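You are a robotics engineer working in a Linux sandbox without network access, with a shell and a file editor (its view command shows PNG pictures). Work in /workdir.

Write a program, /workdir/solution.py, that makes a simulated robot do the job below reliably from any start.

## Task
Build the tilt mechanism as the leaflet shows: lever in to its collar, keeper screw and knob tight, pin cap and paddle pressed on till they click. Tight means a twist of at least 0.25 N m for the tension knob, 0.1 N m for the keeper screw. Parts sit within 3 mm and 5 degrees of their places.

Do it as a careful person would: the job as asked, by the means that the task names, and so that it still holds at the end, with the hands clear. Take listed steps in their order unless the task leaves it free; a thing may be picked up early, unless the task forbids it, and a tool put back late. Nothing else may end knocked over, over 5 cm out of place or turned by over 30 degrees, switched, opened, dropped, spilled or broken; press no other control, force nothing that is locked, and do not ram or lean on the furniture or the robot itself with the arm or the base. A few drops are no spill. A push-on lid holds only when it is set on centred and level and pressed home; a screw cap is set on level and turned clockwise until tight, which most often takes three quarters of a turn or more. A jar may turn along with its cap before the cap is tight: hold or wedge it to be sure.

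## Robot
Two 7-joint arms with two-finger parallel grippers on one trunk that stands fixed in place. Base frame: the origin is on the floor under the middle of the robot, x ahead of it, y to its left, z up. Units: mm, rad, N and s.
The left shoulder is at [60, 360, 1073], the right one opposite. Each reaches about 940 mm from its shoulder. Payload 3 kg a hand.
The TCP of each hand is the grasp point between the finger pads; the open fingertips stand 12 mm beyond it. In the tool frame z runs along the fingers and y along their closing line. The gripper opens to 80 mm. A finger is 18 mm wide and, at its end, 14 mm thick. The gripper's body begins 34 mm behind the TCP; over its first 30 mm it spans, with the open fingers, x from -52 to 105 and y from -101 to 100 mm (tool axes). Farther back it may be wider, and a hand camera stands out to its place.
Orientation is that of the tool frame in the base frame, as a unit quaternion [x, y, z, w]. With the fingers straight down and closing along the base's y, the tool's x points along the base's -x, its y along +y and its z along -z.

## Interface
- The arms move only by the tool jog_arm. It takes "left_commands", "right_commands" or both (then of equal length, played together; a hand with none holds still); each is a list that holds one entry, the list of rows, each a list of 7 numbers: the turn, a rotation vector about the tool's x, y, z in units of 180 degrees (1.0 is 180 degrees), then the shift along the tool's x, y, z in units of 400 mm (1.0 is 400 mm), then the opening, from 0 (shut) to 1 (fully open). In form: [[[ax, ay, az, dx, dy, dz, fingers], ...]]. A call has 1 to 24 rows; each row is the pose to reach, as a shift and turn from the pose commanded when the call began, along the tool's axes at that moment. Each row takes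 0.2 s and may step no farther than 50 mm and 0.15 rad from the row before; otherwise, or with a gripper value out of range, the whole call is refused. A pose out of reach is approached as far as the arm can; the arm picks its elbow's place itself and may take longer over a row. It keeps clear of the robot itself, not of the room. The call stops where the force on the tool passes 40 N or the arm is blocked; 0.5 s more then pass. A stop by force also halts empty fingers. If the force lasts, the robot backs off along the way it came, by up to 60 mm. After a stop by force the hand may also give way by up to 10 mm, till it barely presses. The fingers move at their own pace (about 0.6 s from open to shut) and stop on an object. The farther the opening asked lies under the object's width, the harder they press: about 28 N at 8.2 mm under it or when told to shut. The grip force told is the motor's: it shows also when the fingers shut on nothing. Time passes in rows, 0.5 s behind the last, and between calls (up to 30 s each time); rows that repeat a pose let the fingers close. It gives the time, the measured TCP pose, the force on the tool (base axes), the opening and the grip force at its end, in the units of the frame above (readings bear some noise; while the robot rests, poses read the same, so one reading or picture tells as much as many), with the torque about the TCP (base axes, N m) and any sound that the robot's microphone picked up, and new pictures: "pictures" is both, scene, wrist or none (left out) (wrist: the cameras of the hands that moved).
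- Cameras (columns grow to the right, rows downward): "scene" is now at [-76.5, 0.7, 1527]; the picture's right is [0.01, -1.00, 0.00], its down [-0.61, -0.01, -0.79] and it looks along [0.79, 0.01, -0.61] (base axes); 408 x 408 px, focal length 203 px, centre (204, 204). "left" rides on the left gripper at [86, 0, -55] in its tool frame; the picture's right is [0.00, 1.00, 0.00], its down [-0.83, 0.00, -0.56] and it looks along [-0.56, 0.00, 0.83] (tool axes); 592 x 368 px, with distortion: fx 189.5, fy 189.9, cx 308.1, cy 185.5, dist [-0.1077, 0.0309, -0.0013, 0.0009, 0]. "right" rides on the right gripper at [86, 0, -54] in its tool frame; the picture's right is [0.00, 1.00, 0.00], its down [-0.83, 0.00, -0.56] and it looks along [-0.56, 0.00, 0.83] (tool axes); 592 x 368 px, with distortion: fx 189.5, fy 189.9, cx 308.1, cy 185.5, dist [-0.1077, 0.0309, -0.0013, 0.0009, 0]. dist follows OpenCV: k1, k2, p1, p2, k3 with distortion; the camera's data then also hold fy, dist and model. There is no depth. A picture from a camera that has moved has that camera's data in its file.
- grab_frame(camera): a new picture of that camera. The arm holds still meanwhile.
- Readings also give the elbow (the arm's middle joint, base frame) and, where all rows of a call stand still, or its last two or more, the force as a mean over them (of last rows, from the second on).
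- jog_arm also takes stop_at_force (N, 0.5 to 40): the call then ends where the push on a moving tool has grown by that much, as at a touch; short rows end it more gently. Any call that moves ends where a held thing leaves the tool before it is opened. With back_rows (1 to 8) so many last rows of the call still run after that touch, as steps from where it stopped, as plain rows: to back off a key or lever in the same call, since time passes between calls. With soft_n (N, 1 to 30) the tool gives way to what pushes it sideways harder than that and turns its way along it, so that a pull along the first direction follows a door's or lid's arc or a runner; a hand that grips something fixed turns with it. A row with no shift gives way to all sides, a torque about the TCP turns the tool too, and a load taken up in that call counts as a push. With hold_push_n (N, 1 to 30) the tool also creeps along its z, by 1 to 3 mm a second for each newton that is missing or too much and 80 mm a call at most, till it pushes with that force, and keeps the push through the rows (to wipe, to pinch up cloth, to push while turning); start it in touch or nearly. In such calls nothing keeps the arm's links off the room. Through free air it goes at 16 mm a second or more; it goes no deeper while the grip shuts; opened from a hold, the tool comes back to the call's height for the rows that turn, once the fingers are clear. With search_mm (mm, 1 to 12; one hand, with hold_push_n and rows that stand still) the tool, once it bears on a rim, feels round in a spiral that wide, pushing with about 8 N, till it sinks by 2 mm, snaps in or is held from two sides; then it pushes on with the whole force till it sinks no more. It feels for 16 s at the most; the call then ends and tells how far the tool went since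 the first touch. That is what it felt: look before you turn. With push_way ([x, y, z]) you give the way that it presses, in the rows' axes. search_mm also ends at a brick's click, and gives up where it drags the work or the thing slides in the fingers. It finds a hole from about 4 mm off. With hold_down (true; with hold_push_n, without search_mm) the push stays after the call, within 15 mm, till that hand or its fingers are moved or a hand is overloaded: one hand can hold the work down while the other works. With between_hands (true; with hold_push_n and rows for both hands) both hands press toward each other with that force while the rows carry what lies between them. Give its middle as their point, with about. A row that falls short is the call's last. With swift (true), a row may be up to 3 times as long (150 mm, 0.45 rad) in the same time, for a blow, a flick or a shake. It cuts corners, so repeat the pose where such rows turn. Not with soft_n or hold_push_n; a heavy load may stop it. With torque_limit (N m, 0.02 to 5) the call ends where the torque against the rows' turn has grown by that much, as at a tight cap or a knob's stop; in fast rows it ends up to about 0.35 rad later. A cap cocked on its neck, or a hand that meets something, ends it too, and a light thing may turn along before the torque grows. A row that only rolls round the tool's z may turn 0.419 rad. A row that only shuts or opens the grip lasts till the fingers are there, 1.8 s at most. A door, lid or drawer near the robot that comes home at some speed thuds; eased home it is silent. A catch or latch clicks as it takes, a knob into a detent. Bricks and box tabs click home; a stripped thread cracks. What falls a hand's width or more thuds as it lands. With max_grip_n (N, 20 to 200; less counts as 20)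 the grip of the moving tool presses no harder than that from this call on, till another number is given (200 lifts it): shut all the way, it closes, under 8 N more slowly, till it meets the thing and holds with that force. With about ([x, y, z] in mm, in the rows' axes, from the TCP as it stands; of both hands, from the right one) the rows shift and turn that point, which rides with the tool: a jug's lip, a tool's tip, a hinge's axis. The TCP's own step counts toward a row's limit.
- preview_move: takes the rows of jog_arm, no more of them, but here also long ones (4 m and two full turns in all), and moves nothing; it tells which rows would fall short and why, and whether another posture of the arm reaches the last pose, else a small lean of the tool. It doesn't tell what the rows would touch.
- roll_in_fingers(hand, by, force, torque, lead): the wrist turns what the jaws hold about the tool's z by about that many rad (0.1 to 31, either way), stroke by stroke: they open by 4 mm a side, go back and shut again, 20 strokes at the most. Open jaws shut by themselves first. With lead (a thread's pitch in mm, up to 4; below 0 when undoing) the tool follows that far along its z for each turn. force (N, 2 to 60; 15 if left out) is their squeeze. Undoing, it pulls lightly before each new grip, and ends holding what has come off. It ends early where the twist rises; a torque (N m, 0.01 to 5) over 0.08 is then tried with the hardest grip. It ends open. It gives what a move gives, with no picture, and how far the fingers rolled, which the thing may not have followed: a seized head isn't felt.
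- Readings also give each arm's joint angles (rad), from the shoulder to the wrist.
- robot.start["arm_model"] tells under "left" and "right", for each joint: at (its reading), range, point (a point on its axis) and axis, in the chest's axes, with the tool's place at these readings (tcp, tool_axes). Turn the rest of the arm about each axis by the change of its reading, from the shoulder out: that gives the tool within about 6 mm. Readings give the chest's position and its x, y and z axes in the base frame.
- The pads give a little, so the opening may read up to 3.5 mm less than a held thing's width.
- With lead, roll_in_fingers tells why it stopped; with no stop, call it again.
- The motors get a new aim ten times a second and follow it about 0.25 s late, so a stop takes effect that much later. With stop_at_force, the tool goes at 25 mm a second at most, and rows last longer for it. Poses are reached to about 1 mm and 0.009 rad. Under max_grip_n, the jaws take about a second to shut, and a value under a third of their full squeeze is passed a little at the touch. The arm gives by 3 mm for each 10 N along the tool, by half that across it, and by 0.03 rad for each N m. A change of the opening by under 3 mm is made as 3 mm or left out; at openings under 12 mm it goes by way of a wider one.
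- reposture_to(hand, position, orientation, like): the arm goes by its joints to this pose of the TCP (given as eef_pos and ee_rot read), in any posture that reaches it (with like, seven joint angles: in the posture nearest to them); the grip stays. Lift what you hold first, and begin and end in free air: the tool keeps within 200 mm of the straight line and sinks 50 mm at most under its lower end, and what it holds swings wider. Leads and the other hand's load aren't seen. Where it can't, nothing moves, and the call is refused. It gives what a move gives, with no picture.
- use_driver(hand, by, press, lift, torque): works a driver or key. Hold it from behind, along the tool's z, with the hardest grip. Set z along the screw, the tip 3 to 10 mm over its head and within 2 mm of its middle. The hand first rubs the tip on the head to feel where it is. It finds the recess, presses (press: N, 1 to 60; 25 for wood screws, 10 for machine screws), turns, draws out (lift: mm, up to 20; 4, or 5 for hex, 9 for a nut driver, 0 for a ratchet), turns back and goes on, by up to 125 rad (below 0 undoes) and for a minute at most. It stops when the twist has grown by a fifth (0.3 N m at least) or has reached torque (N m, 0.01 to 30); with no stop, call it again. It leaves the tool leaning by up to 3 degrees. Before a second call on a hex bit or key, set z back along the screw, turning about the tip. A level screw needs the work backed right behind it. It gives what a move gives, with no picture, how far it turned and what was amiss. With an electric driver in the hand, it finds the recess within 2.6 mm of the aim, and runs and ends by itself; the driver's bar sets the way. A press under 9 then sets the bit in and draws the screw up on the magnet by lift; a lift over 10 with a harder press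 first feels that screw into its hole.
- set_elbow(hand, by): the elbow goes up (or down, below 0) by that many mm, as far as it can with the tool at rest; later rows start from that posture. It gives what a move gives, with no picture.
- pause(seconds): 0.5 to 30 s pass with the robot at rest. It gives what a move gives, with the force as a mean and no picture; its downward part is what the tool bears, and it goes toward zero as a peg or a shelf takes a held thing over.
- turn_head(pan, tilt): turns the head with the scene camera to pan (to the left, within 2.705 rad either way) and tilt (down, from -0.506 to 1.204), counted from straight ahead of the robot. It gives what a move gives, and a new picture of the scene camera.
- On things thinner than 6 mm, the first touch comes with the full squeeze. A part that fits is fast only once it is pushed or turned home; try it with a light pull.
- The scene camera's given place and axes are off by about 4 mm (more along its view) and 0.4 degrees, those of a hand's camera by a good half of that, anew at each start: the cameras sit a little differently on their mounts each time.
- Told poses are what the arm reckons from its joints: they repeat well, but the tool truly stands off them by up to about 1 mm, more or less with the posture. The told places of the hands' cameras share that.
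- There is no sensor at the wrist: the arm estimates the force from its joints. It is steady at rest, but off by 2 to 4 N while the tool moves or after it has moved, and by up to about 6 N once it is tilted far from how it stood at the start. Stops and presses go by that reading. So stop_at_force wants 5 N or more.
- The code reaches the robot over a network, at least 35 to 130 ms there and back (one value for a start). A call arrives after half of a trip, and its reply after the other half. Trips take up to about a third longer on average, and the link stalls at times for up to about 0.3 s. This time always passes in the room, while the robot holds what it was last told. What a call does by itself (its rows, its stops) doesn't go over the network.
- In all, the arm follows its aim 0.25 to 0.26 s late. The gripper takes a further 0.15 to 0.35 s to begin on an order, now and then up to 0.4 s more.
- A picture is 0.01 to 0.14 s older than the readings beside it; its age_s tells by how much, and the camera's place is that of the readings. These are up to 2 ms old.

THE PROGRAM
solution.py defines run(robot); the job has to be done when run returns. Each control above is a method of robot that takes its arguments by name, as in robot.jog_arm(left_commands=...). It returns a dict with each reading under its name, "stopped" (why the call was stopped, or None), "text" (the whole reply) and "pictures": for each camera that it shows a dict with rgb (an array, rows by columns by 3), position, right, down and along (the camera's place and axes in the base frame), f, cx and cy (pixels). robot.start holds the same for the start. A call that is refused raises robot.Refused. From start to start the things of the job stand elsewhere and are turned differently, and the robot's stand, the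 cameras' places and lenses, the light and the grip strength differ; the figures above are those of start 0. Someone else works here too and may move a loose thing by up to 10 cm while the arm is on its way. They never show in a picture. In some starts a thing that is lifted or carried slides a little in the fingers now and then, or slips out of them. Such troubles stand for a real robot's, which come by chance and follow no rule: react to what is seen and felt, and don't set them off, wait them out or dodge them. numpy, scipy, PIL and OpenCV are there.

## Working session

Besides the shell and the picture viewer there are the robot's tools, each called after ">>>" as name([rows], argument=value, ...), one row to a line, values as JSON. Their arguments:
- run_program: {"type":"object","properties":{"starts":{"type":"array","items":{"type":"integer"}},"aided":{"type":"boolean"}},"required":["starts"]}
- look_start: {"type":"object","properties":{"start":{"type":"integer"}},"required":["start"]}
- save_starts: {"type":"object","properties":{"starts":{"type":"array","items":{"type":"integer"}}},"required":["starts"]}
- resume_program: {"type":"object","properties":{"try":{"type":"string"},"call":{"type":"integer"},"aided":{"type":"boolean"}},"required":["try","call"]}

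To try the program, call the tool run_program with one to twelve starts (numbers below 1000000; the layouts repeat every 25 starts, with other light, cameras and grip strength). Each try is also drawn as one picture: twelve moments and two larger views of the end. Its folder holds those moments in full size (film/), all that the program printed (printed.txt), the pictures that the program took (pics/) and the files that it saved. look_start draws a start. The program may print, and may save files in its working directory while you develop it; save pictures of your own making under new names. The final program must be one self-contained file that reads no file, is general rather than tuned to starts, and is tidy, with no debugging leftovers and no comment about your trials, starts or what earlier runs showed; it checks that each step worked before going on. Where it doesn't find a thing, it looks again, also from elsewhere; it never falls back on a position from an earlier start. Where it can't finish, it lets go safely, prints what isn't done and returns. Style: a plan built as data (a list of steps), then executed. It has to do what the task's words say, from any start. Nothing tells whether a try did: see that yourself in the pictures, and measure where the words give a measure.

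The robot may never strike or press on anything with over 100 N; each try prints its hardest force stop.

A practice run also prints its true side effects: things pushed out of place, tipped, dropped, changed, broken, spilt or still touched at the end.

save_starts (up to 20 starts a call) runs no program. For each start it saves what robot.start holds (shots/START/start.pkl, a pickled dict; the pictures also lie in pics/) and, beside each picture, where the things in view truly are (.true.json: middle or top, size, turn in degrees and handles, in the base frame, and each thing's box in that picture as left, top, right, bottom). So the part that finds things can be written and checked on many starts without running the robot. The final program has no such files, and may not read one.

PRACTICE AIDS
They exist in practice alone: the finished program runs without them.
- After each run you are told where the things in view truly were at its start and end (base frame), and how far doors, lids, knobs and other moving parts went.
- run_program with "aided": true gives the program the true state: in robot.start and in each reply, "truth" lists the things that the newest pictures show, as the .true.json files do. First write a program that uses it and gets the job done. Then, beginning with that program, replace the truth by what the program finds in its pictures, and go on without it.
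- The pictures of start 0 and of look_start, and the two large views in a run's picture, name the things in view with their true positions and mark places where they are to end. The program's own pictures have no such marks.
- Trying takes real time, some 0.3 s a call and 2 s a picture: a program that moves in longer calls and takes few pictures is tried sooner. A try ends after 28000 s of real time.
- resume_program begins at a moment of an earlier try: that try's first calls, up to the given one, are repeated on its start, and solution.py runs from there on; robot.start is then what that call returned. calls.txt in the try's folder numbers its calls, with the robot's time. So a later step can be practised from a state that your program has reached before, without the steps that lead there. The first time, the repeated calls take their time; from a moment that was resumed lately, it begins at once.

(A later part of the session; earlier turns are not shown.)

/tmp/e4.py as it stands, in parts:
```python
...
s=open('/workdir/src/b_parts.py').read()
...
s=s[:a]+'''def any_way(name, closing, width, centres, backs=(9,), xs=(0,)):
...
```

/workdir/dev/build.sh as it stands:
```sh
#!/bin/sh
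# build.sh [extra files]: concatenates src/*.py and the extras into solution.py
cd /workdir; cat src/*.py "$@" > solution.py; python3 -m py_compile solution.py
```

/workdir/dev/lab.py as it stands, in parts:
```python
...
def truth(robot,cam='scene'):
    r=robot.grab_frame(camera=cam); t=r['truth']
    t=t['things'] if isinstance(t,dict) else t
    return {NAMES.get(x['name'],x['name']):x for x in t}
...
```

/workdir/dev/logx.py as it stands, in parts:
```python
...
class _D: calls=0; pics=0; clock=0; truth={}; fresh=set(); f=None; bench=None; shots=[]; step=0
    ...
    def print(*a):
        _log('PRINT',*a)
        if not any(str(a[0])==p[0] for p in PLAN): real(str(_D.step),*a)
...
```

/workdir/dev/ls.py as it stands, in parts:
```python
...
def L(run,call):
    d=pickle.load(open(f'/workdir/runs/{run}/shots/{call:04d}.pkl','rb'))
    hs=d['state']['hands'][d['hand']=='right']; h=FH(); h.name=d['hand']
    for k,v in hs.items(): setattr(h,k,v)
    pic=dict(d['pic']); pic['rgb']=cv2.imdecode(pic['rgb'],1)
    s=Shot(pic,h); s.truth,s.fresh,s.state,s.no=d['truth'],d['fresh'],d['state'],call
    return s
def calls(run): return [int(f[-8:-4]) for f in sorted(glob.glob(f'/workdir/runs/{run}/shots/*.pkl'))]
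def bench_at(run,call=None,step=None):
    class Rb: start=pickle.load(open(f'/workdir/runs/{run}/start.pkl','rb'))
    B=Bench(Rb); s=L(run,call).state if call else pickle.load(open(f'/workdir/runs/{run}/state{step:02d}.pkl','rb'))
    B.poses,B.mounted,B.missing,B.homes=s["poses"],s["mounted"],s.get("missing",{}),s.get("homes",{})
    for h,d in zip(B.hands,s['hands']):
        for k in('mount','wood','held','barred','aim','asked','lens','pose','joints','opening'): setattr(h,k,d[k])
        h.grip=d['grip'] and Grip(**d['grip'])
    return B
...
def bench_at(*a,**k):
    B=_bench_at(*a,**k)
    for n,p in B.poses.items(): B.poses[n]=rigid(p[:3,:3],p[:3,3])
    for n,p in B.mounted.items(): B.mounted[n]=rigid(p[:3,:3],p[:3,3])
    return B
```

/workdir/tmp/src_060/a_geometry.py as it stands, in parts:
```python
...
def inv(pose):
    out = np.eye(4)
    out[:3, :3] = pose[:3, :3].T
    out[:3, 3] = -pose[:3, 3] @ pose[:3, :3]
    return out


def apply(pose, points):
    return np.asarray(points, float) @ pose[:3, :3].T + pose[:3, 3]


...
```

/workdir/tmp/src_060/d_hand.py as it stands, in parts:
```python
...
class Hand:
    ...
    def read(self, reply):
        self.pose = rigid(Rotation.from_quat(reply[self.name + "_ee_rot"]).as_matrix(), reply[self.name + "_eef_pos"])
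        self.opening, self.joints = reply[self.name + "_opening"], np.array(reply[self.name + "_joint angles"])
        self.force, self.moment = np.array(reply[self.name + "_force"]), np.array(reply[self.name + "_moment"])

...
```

```bash
cd /workdir && export OMP_NUM_THREADS=1 && cat > /tmp/a.py <<'E'
exec(open('/workdir/dev/ls.py').read())
seen={}
for R in sorted(glob.glob('runs/05[6-9]_start*')+glob.glob('runs/060_start*')+glob.glob('runs/05[0-5]_start*')):
    R=R.split('/')[1]; k=int(R.split('start')[1].split('_')[0])%25
    if k in seen: continue
    try: B=bench_at(R,step=1); s=L(R,[c for c in calls(R) if c<=19][-1])
    except Exception as e: continue
    seen[k]={n:(apply(inv(B.board),np.array(t['centre'],float)),t.get('tilt',0)) for n,t in s.truth.items()}
names=['screw','keeper','cap','paddle','screwdriver','stop','spring','sleeve','knob','housing']
print('  ',*['%-17s'%n for n in names])
for k in sorted(seen): print('%2d'%k,*['%4d %4d %2d/%-4d'%(*seen[k][n][0],seen[k][n][1]) if n in seen[k] else ' '*17 for n in names])
E
python3 /tmp/a.py
```

```text
   screw             keeper            cap               paddle            screwdriver       stop              spring            sleeve            knob              housing          
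 0 -134 -460 -5/76    -82 -373 19/0      32 -339  7/0       2 -247  7/90     74 -248 14/0      33  191  7/0     -17  239 20/0     -91  466 15/16     39  400 21/0     123  233 37/0   
 1  -84 -430  4/76    -14 -354 20/0     -52 -368  8/0       3 -248  8/90     75 -250 15/0     -88  290  6/0      72  288 19/0     -31  386 17/0    -190  431 15/22    -14  190 37/0   
 2 -160 -431  4/75    -29  -90 20/0     -41 -381  8/0       3 -248  8/90     75 -249 15/0      71  214  6/0      80  312 19/0     -59  444 17/0      25  396 20/0     -64  200 37/0   
 3 -205 -219 -4/76    -32 -401 20/0      -4 -349  8/0       2 -248  8/90     75 -249 15/0      59  361  6/0      55  272 19/0      82  438 17/0    -153  423 20/0     -65  200 37/0   
 4    0 -460 -1/180   -62 -404 19/0      39 -398  7/0       3 -247  7/90     75 -249 15/0     -87  161  7/0      59  175 20/0      42  412 18/0    -158  409 21/0     -51  219 38/0   
 5 -146 -344  3/76    -25 -383 19/0      17 -394  7/0       2 -247  7/90     74 -248 14/0     101  342  7/0     120  255 20/0    -160  462 15/16     -7  443 21/0     -65  201 38/0   
 6 -182 -327 -5/76     33 -160 19/0      20 -350  7/0       3 -247  7/90     75 -248 14/0     -94  267  7/0      44  319 20/0      78  434 18/0     -98  467 16/22    -65  201 38/0   
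 7  -58 -435  4/75    -66 -385 20/0       5 -177  8/0       2 -248  8/90     74 -249 15/0     114  160  6/0     -75  328 19/0    -110  423 17/0      86  422 20/0     -32  210 37/0   
 8   63 -416  4/75    -70 -380 20/0      16 -181  8/0       4 -248  8/90     76 -249 15/0      63  195  7/0      77  283 20/0    -125  423 17/0       3  438 20/0     -63  200 37/0   
 9 -144 -438  3/76    -73 -369 19/0      26 -185  7/0       2 -248  7/90     74 -249 14/0     -72  171  7/0      50  328 20/0    -183  214 16/22     27  412 21/0      98  192 38/0   
10 -188 -257 -4/76      4 -407 20/0      20 -341  8/0       2 -248  8/90     74 -249 15/0    -103  120  6/0      60  357 19/0     -87  445 17/0      -6  405 20/0     -64  200 37/0   
11  -55 -442  4/75     10 -400 20/0      33 -317  8/0       3 -248  8/90     75 -249 15/0     -56   32  6/0      58  260 19/0     -45  437 17/0      91  419 20/0    -103  186 37/0   
12 -178 -403 -4/76    -73 -381 20/0      64 -384  8/0       3 -249  8/90     75 -250 15/0    -117  108  6/0     103  212 19/0    -190  231 14/16    -37  417 20/0     -64  199 37/0   
13  -70 -414  3/76     49 -399 19/0      19 -349  7/0       3 -249  7/90     75 -249 14/0      54  233  7/0     108  294 20/0     -95  458 16/22     54  406 21/0     -64  199 38/0   
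14  -77 -435  4/76    -33 -377 20/0      23 -340  8/0       2 -249  8/90     74 -250 15/0       0  223  6/0     101  286 19/0    -126  461 15/18    -49  411 20/0    -122  182 38/0   
15 -195 -268 -4/76     -4 -145 20/0     -67 -390  8/0       2 -248  8/90     74 -249 15/0      45  361  6/0     101  371 19/0    -109  447 17/0     -27  401 20/0      72  193 37/0   
16 -185 -197 -4/76      7 -133 20/0     -51 -100  8/0       2 -248  8/90     74 -249 14/0      29  269  6/0      96  292 19/0     -45  428 17/0      82  402 20/0     -65  200 37/0   
17 -184 -177  0/180   -97 -368 20/0      98 -114  8/0       3 -249  8/90     75 -250 15/0     -87  287  6/0      52  259 19/0    -170  454 14/15    -38  406 20/0     -66  198 37/0   
18  -81 -418  3/76     50 -399 19/0     -20 -112  7/0       2 -248  7/90     74 -249 14/0      37  346  7/0     -61  295 20/0    -190  280 15/16    -63  467 16/20    -46  198 38/0   
19   39 -439  3/76     20 -313 19/0      36 -381  7/0       4 -248  7/90     76 -249 14/0     -95  370  7/0      81  261 20/0     -58  460 16/20     24  414 21/0     -64  200 38/0   
```

```bash
cd /workdir && cat src/a_geometry.py src/d_hand.py
```

```text
"""Builds the chair tilt mechanism of the leaflet with two arms and their hand cameras.

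Every part has a small solid model. The models are found in the pictures by their edges, they tell the
planner where a hand has room, and they give each part's seat on the plate. The job itself is the list
PLAN at the end of this file. Lengths are in mm, angles in degrees unless named otherwise; poses are 4 x 4.
"""
import copy
import itertools
import re
from contextlib import suppress
from dataclasses import dataclass, field, replace
from functools import cached_property

import cv2
import numpy as np
from scipy.spatial import cKDTree
from scipy.spatial.transform import Rotation


class Trouble(Exception):
    """Something did not go as planned; the step may be tried again."""


# ---------------------------------------------------------------- poses

X, Y, Z = np.eye(3)


def norm(v):
    return np.linalg.norm(v, axis=-1)


def unit(v):
    v = np.asarray(v, float)
    return v / np.maximum(norm(v), 1e-9)[..., None]


def shift(*v):
    pose = np.eye(4)
    pose[:3, 3] = np.ravel(v)
    return pose


def turn(axis, degrees):
    pose = np.eye(4)
    pose[:3, :3] = cv2.Rodrigues(unit(axis) * np.radians(degrees))[0]
    return pose


def twist(v):
    """The pose that shifts by v[:3] and turns by the rotation vector v[3:]."""
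    return shift(v[:3]) @ turn(v[3:], norm(v[3:]))


def rigid(rotation, origin):
    """A pose from a rotation matrix that may have been rounded."""
    pose = shift(origin)
    pose[:3, :3] = Rotation.from_matrix(rotation).as_matrix()
    return pose


def inv(pose):
    out = np.eye(4)
    out[:3, :3] = pose[:3, :3].T
    out[:3, 3] = -pose[:3, 3] @ pose[:3, :3]
    return out


def apply(pose, points):
    return np.asarray(points, float) @ pose[:3, :3].T + pose[:3, 3]


def rotvec(pose):
    return Rotation.from_matrix(pose[..., :3, :3]).as_rotvec(degrees=True)


def apart(a, b):
    """How far two poses differ; a degree counts as 1 mm."""
    return max(norm(a[:3, 3] - b[:3, 3]), norm(rotvec(inv(a) @ b)))


def heading(pose):
    return np.degrees(np.arctan2(pose[1, 0], pose[0, 0]))


def angle(a, b):
    return np.degrees(np.arccos(np.clip((unit(a) * unit(b)).sum(-1), -1, 1)))


def swing(a, b):
    """The least turn that takes direction a to direction b."""
    axis = np.cross(a, b)
    return turn(axis if norm(axis) > 1e-9 else frame(a)[:3, 0], angle(a, b))


def frame(z, origin=(0, 0, 0)):
    """A pose whose z axis is the given direction and whose y axis is level."""
    z = unit(z)
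    y = unit(np.cross(Z, z)) if abs(z[2]) < 0.9999 else Y
    pose = shift(origin)
    pose[:3, :3] = np.column_stack([np.cross(y, z), y, z])
    return pose


def about(pose, point, rotation):
    return shift(point) @ rotation @ shift(-np.asarray(point)) @ pose


def blend(a, b, share):
    v = rotvec(inv(a) @ b)
    pose = a @ turn(v, norm(v) * share)
    pose[:3, 3] = a[:3, 3] + share * (b[:3, 3] - a[:3, 3])
    return pose


DOWN = turn(Y, 180)


# ---------------------------------------------------------------- solid models

class Shape:
    """A union of convex solids, with the edges that a camera can see and a cloud of surface points."""

    def __init__(self, step=3.0):
        self.step = step
        self.solids, self.rods = [], []
        self.points = self.tangents = self.cloud = self.corners = np.zeros((0, 3))

    @property
    def middle(self):
        return (self.corners.min(0) + self.corners.max(0)) / 2

    @property
    def size(self):
        return np.ptp(self.corners, axis=0)

    def between(self, low, high):
        return self.cloud[(self.cloud[:, 2] >= low) & (self.cloud[:, 2] <= high)]

    def _edge(self, points, tangents):
        self.points = np.vstack([self.points, points])
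        self.tangents = np.vstack([self.tangents, np.broadcast_to(tangents, np.shape(points))])
        return self

    def line(self, a, b):
        a, b = np.array(a, float), np.array(b, float)
        n = int(norm(b - a) / self.step + 0.4)
        return self._edge(a + (b - a) * ((np.arange(n) + 0.5) / max(n, 1))[:, None], unit(b - a))

    def loop(self, corners):
        for i in range(len(corners)):
            self.line(corners[i - 1], corners[i])
        return self

    def ring(self, centre, axis, radius):
        u, v = frame(axis)[:3, :2].T
        n = max(12, int(2 * np.pi * radius / self.step) // 4 * 4)
        t = np.arange(n)[:, None] * 2 * np.pi / n
        return self._edge(centre + radius * (u * np.cos(t) + v * np.sin(t)), v * np.cos(t) - u * np.sin(t))

    def _solid(self, low, high, normals):
        """Adds the convex solid between two matching outlines."""
        corners = np.vstack([low, high])
        self.solids.append((normals, (corners @ normals.T).max(0)))
        self.corners = np.vstack([self.corners, corners])
        spans = lambda a, b, gap: np.linspace(a, b, int(np.max(norm(b - a)) / gap) + 2)
        rims = [np.vstack([spans(c[i - 1], c[i], 4)[1:] for i in range(len(c))]) for c in (low, high)]
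        if len(rims[0]) != len(rims[1]):
            rims = [low, high]
        caps = [spans(r[::2], r.mean(0) + 0 * r[::2], 8).reshape(-1, 3) for r in rims]
        walls = [spans(low, high, 4).reshape(-1, 3), spans(rims[0][::2], rims[1][::2], 8).reshape(-1, 3)]
        cloud = np.vstack([self.cloud, *rims, *walls, *caps])
        self.cloud = cloud[np.sort(np.unique(np.round(cloud / 3), axis=0, return_index=True)[1])]

    def prism(self, outline, low, high, axes=(0, 1, 2), edges=True):
        basis = np.eye(3)[list(axes)]
        a, b = (np.c_[np.array(outline, float), np.full(len(outline), h)] @ basis for h in (low, high))
        sides = unit(np.cross(np.roll(a, -1, 0) - a, basis[2]))
        sides *= np.sign(((a - a.mean(0)) * sides).sum(1))[:, None]
        self._solid(a, b, np.vstack([sides, basis[2], -basis[2]]))
        if edges:
            self.loop(a).loop(b)
            for p, q in zip(a, b):
                self.line(p, q)
        return self

    def box(self, x, y, z, edges=True):
        return self.prism([(x[0], y[0]), (x[1], y[0]), (x[1], y[1]), (x[0], y[1])], *z, edges=edges)

    def rod(self, low, high, radius, top=None, at=(0, 0), rims=(True, True), edges=True):
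        """A cylinder or cone along z."""
        top = radius if top is None else top
        a, b = np.array([*at, low], float), np.array([*at, high], float)
        t = np.arange(16)[:, None] * np.pi / 8
        out = X * np.cos(t) + Y * np.sin(t)
        sides = unit(np.c_[out[:, :2], np.full(16, (radius - top) / (high - low))])
        self._solid(a + out * radius, b + out * top, np.vstack([sides, Z, -Z]))
        if edges:
            self.rods.append((a, b, radius, top))
            for wanted, centre, r in zip(rims, (a, b), (radius, top)):
                if wanted:
                    self.ring(centre, Z, r)
        return self

    def turned(self, *profile):
        """A solid of revolution about z through the given (height, radius) pairs."""
        profile = [(profile[0][0], 0), *profile, (profile[-1][0], 0)]
        for before, (z0, r0), (z1, r1), after in zip(profile, profile[1:], profile[2:], profile[3:]):
            if z1 > z0:
                self.rod(z0, z1, r0, r1, rims=(before[0] == z0 and before[1] < r0, after[0] == z1 and after[1] < r1))
        return self

    def edges(self, eye):
        """The edge points and their tangents that are seen from eye."""
        points, tangents = [self.points], [self.tangents]
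        for a, b, r0, r1 in self.rods:
            n = int((b[2] - a[2]) / self.step + 0.4)
            toward = (eye - a) * (1, 1, 0)
            c = min(r0 / max(norm(toward), 1e-6), 1)
            share = ((np.arange(n) + 0.5) / max(n, 1))[:, None]
            for side in (1, -1):
                out = unit(toward) * c + side * np.cross(Z, unit(toward)) * np.sqrt(1 - c * c)
                points.append(a + (b - a) * share + out * (r0 + (r1 - r0) * share))
                tangents.append(np.tile(unit(b - a + out * (r1 - r0)), (n, 1)))
        points, tangents = np.vstack(points), np.vstack(tangents)
        seen = ~self.hides(points, eye, -0.2)
        return points[seen], tangents[seen]

    def hides(self, points, eye, grow):
        """Which points have a part of the shape between them and the eye."""
        def crosses(normals, offsets, points):
            rate = normals @ (eye - points).T
            t = ((offsets + grow)[:, None] - normals @ points.T) / np.where(np.abs(rate) < 1e-9, 1e-9, rate)
            return np.where(rate <= -1e-9, t, 0).max(0, initial=0) < np.where(rate > -1e-9, t, 1).min(0, initial=1)

        if not self.solids:
            return np.zeros(len(points), bool)
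        hidden = crosses(np.vstack([np.eye(3), -np.eye(3)]), np.r_[self.corners.max(0), -self.corners.min(0)], points)
        if hidden.any():
            hidden[hidden] = np.any([crosses(*solid, points[hidden]) for solid in self.solids], 0)
        return hidden

    def distance(self, points):
        """A lower bound of each point's distance from the shape, negative inside."""
        return np.min([(normals @ points.T - offsets[:, None]).max(0) for normals, offsets in self.solids], 0)


# ---------------------------------------------------------------- arms

class Arm:
    """The kinematics of one arm, for many postures at once."""

    def __init__(self, model, chest):
        self.at, self.limits = np.array(model["at"]), np.array(model["range"])
        self.limits[3, 0] = max(self.limits[3, 0], 0.5)
        self.axes, self.points = unit(model["axis"]) @ chest[:3, :3].T, apply(chest, model["point"])
        self.tool = chest @ rigid(np.transpose(model["tool_axes"]), model["tcp"])
        self.cross = np.array([np.cross(np.eye(3), axis) for axis in self.axes])

    def forward(self, joints):
        """The tool's poses, and the joints' axes and points."""
        n = len(joints)
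        rotation, origin = np.tile(np.eye(3), (n, 1, 1)), np.zeros((n, 3))
        axes, points = np.zeros((n, 7, 3)), np.zeros((n, 7, 3))
        for j, k in enumerate(self.cross):
            t = (joints[:, j] - self.at[j])[:, None, None]
            axes[:, j], points[:, j] = rotation @ self.axes[j], rotation @ self.points[j] + origin
            rotation = rotation @ (np.eye(3) + np.sin(t) * k + (1 - np.cos(t)) * (k @ k))
            origin = points[:, j] - rotation @ self.points[j]
        poses = np.tile(np.eye(4), (n, 1, 1))
        poses[:, :3, :3], poses[:, :3, 3] = rotation, origin
        return poses @ self.tool, axes, points

    def solve(self, goals, seeds, rounds=30):
        """Joint angles for the goals, found from the seeds, and whether each goal is reached."""
        joints = np.array(np.broadcast_to(seeds, (len(goals), 7)), float)
        low, high = self.limits[:, 0] + 0.04, self.limits[:, 1] - 0.04
        for _ in range(rounds):
            poses, axes, points = self.forward(joints)
            error = np.c_[(goals[:, :3, 3] - poses[:, :3, 3]) / 300,
                          np.radians(rotvec(goals[:, :3, :3] @ poses[:, :3, :3].transpose(0, 2, 1)))]
            if norm(error).max() < 1e-3:
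                break
            jacobian = np.concatenate([np.cross(axes, poses[:, None, :3, 3] - points) / 300, axes], 2).transpose(0, 2, 1)
            ease = np.tile([1, 1, 0.35, 1, 1, 1, 1], (len(goals), 1))
            for _ in range(2):
                eased = (jacobian * ease[:, None]).transpose(0, 2, 1)
                step = (eased @ np.linalg.solve(jacobian @ eased + 1e-3 * np.eye(6), error[..., None]))[..., 0]
                ease = ease * ~(((joints <= low) & (step < 0)) | ((joints >= high) & (step > 0)))
            step *= np.minimum(1, 0.4 / np.maximum(np.abs(step).max(1), 1e-9))[:, None]
            joints = np.clip(joints + step, low, high)
        return joints, norm(error) < 4e-3

    def links(self, joints):
        """Points along the forearm and the wrist of each posture; the arm is about 60 mm thick around them."""
        points = self.forward(joints)[2]
        return np.stack([points[:, 3] + share * (points[:, 4] - points[:, 3]) for share in np.linspace(0.2, 1, 7)], 1)

    def awkward(self, joints):
        room = np.minimum(joints - self.limits[:, 0], self.limits[:, 1] - joints)
        cost = (np.maximum(1 - room / 0.45, 0) ** 2).sum(1) * 4 + np.maximum(np.abs(joints[:, 2]) - 0.3, 0) * 2
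        return cost + 0.1 * np.abs(joints[:, 6]) + 0.2 * np.abs(joints[:, 4]) + 0.4 * np.maximum(1.4 - joints[:, 3], 0)

    def strain(self, goals):
        """For each goal how awkward its easiest posture is (infinite if there is none), and that posture."""
        goals = np.array(goals)
        seeds = [(0.2, 0.4, 0.1, 1.6, 0, 1.1, roll) for roll in (0.4, -2.2)]
        joints, reached = self.solve(np.concatenate([goals] * len(seeds)), np.repeat(seeds, len(goals), 0))
        cost = np.where(reached, self.awkward(joints), np.inf).reshape(len(seeds), -1)
        return cost.min(0), joints.reshape(len(seeds), -1, 7)[cost.argmin(0), np.arange(len(goals))]


class Hand:
    """One arm's gripper and camera, and the plain motions."""

    shapes = {}

    def __init__(self, robot, name):
        self.robot, self.name, self.side = robot, name, 1 if name == "left" else -1
        chest = rigid(np.transpose(robot.start["chest axes"]), robot.start["chest position"])
        self.arm = Arm(robot.start["arm_model"][name], chest)
        self.mount, self.wood = np.zeros(6), np.array([185.0, 157, 117])
        self.other = None
        self.held = self.move = self.grip = None  # the part in the fingers, the move planned for it, and the grip as measured
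        self.lost = False  # whether the robot has told of a loss since the fingers last moved
        self.sounds, self.barred = [], []  # barred: poses that the hand failed to get to
        self.read(robot.start)
        self.aim, self.asked = self.pose, min(self.opening, 80)  # what the robot was last told
        self.doubt = np.zeros(2)  # the variance of the aim's place and turn, in units of that of one reading
        self.lens = inv(self.pose) @ camera_pose(robot.start["pictures"][name])

    def read(self, reply):
        self.pose = rigid(Rotation.from_quat(reply[self.name + "_ee_rot"]).as_matrix(), reply[self.name + "_eef_pos"])
        self.opening, self.joints = reply[self.name + "_opening"], np.array(reply[self.name + "_joint angles"])
        self.force, self.moment = np.array(reply[self.name + "_force"]), np.array(reply[self.name + "_moment"])

    def call(self, control, **arguments):
        try:
            reply = getattr(self.robot, control)(**arguments)
        except self.robot.Refused as refusal:
            raise Trouble(f"the robot refused a call: {refusal}") from refusal
        self.read(reply)
        self.other.read(reply)
        self.lost |= "left the tool" in (reply["stopped"] or "")
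        self.sounds += [line for line in reply["text"].splitlines() if line.startswith("heard")]
        return reply

    def work(self, control, **arguments):
        """Calls one of the controls that move the hand by themselves."""
        reply = self.call(control, hand=self.name, **arguments)
        self.aim, self.doubt = self.pose, np.ones(2)
        return reply

    @property
    def drift(self):
        """How far the upper arm has wandered round its own axis."""
        return abs(self.joints[2])

    def reposture(self, goal):
        self.work("reposture_to", position=goal[:3, 3].tolist(), like=self.arm.strain([goal])[1][0].tolist(),
                  orientation=Rotation.from_matrix(goal[:3, :3]).as_quat().tolist())

    def shape(self, opening=None):
        key = int(round(self.opening if opening is None else opening))
        if key not in self.shapes:
            self.shapes[key] = gripper_shape(key)
            self.shapes[key].front = copy.copy(self.shapes[key])
            self.shapes[key].front.solids = self.shapes[key].solids[:5]
        return self.shapes[key]

    def look(self):
        picture = self.robot.grab_frame(camera=self.name)["pictures"][self.name]
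        self.pose = camera_pose(picture) @ inv(self.lens)
        return Shot(picture, self)

    def rows(self, poses, openings=None, partner=None, **options):
        """Runs through the poses, one a row, till they are done or a call is stopped. partner: the other hand's."""
        jobs = [(self, poses, openings or [self.asked] * len(poses))]
        jobs += [(self.other, partner, [self.other.asked] * len(poses))] if partner else []
        for first in range(0, len(poses), 24):
            commands, last = {}, min(first + 24, len(poses)) - 1
            for hand, goals, widths in jobs:
                steps = [inv(hand.aim) @ goal for goal in goals[first:last + 1]]
                rows = [[*(rotvec(step) / 180), *(step[:3, 3] / 400), np.clip(width / 80, 0, 1)]
                        for step, width in zip(steps, widths[first:])]
                commands[hand.name + "_commands"] = [np.array(rows).tolist()]
            reply = self.call("jog_arm", **commands, **options)
            row = re.search(r"row (\d+)", reply["stopped"] or "")
            for hand, goals, widths in jobs:
                hand.asked = widths[last]
                hand.track([hand.aim, *goals[first:last + 1]][:int(row[1]) + 1 if row else None], reply["stopped"])
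            if reply["stopped"] or self.short_of(poses[last]):
                break
        return reply

    def track(self, poses, stopped):
        """Rows count from the commanded pose, which is not told: reckons it from the rows run and the readings."""
        a, b = poses[-2:]
        way, moved = b[:3, 3] - a[:3, 3], apart(poses[0], b)
        self.aim = blend(a, b, np.clip((self.pose - a)[:3, 3] @ way / (way @ way + 0.01), -3, 1)) if stopped else b
        self.doubt += (bool(stopped) + self.doubt[1] * (moved / 100) ** 2 + 0.02, 0.002)
        askew = norm(rotvec(inv(self.aim) @ self.pose)) > 1.5 + 3 * norm(self.moment)
        if askew or self.short_of(self.aim) or "now the measured one" in (stopped or ""):
            self.aim, self.doubt = self.pose, np.ones(2)
        elif moved > 2 and norm(self.force) < 4.5:
            gain = self.doubt / (self.doubt + 1)
            place = blend(self.aim, self.pose, gain[0])[:3, 3]
            self.aim, self.doubt = blend(self.aim, self.pose, gain[1]), self.doubt * (1 - gain)
            self.aim[:3, 3] = place

    def route(self, goals, step=40, degrees=7.5, start=None):
        """Rows along straight lines through the goals."""
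        poses, last = [], self.aim if start is None else start
        for goal in goals:
            n = max(norm(goal[:3, 3] - last[:3, 3]) / step, norm(rotvec(inv(last) @ goal)) / degrees) - 1e-6
            poses += [blend(last, goal, share) for share in np.linspace(0, 1, int(np.ceil(n)) + 1)[1:]]
            last = goal
        return poses

    def sweep(self, start, goal, joints):
        """Rows along a straight line, the wrist rolling the way that its joints allow; the last joints, or None."""
        leaning = swing(start[:3, 2], goal[:3, 2])
        lean, roll = rotvec(leaning), heading(inv(leaning @ start) @ goal)
        rolls = np.array([roll, roll - 360 * np.sign(roll)])

        def between(roll, share):
            pose = turn(lean, norm(lean) * share) @ start @ turn(Z, roll * share)
            pose[:3, 3] = start[:3, 3] + share * (goal[:3, 3] - start[:3, 3])
            return pose

        cost, misses = np.abs(rolls) / 360, np.zeros(2)
        for share in np.linspace(0, 1, 9):
            joints, reached = self.arm.solve(np.array([between(r, share) for r in rolls]), joints, 14)
            cost, misses = cost + self.arm.awkward(joints) * (1 if share == 1 else 0.3), misses + ~reached
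        best = (cost + 20 * misses).argmin()
        n = int(max(norm(goal[:3, 3] - start[:3, 3]) / 30, (norm(lean) + abs(rolls[best])) / 8)) + 1
        return [between(rolls[best], share) for share in np.linspace(0, 1, n + 1)[1:]], None if misses[best] else joints[best]

    def line(self, *goals, step=40, rest=0, **options):
        return self.rows(self.route(goals, step) + [goals[-1]] * rest or [goals[-1]], **options)

    def miss(self, goal):
        return apart(self.pose, goal)

    def failures(self, goal):
        return sum(apart(goal, pose) < 10 for pose in self.barred)

    def short_of(self, goal):
        """Whether the tool is farther from the goal than the arm's give explains."""
        return self.miss(goal) > 5 + 0.5 * norm(self.force)

    def feel(self, *goals, force=6, step=2):
        """Goes slowly through the goals; tells whether a touch or a loss stopped it."""
        return bool(self.line(*goals, step=step, stop_at_force=force)["stopped"])

    def rise(self, height):
        """Lifts the tool after a downward push, under which the arm has given."""
        self.aim = shift(0, 0, (self.pose - self.aim)[2, 3] - 0.3 * self.force[2]) @ self.aim
        self.line(shift(0, 0, height + 0.3 * self.force[2]) @ self.aim, step=4)

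    def fingers(self, opening):
        if abs(min(opening, 80) - self.asked) > 0.5:
            self.rows([self.aim] * 3, [min(opening, 80)] * 3)
            self.lost = False

    def bears(self, grip):
        """Whether the load is still there, with the opening that the grip should have."""
        return not self.lost and max(grip.width - grip.doubt - 4.5, 0.8) < self.opening < grip.width + 3

    def pinches(self):
        """Whether anything at all is left between the fingers once they have come to rest."""
        self.rows([self.aim] * 6)
        return self.bears(self.grip) or self.opening > self.grip.squeeze + 2.5
```

```bash
cd /workdir && export OMP_NUM_THREADS=1 && sh dev/build.sh && cp -r src tmp/src_061 && ls tmp/cfg.json; python3 -c "import ast,sys; ast.parse(open('solution.py').read())" && wc -l solution.py && grep -c -E "open\(|pickle|truth" solution.py
```

```text
2381 solution.py
0
ls: cannot access 'tmp/cfg.json': No such file or directory
```

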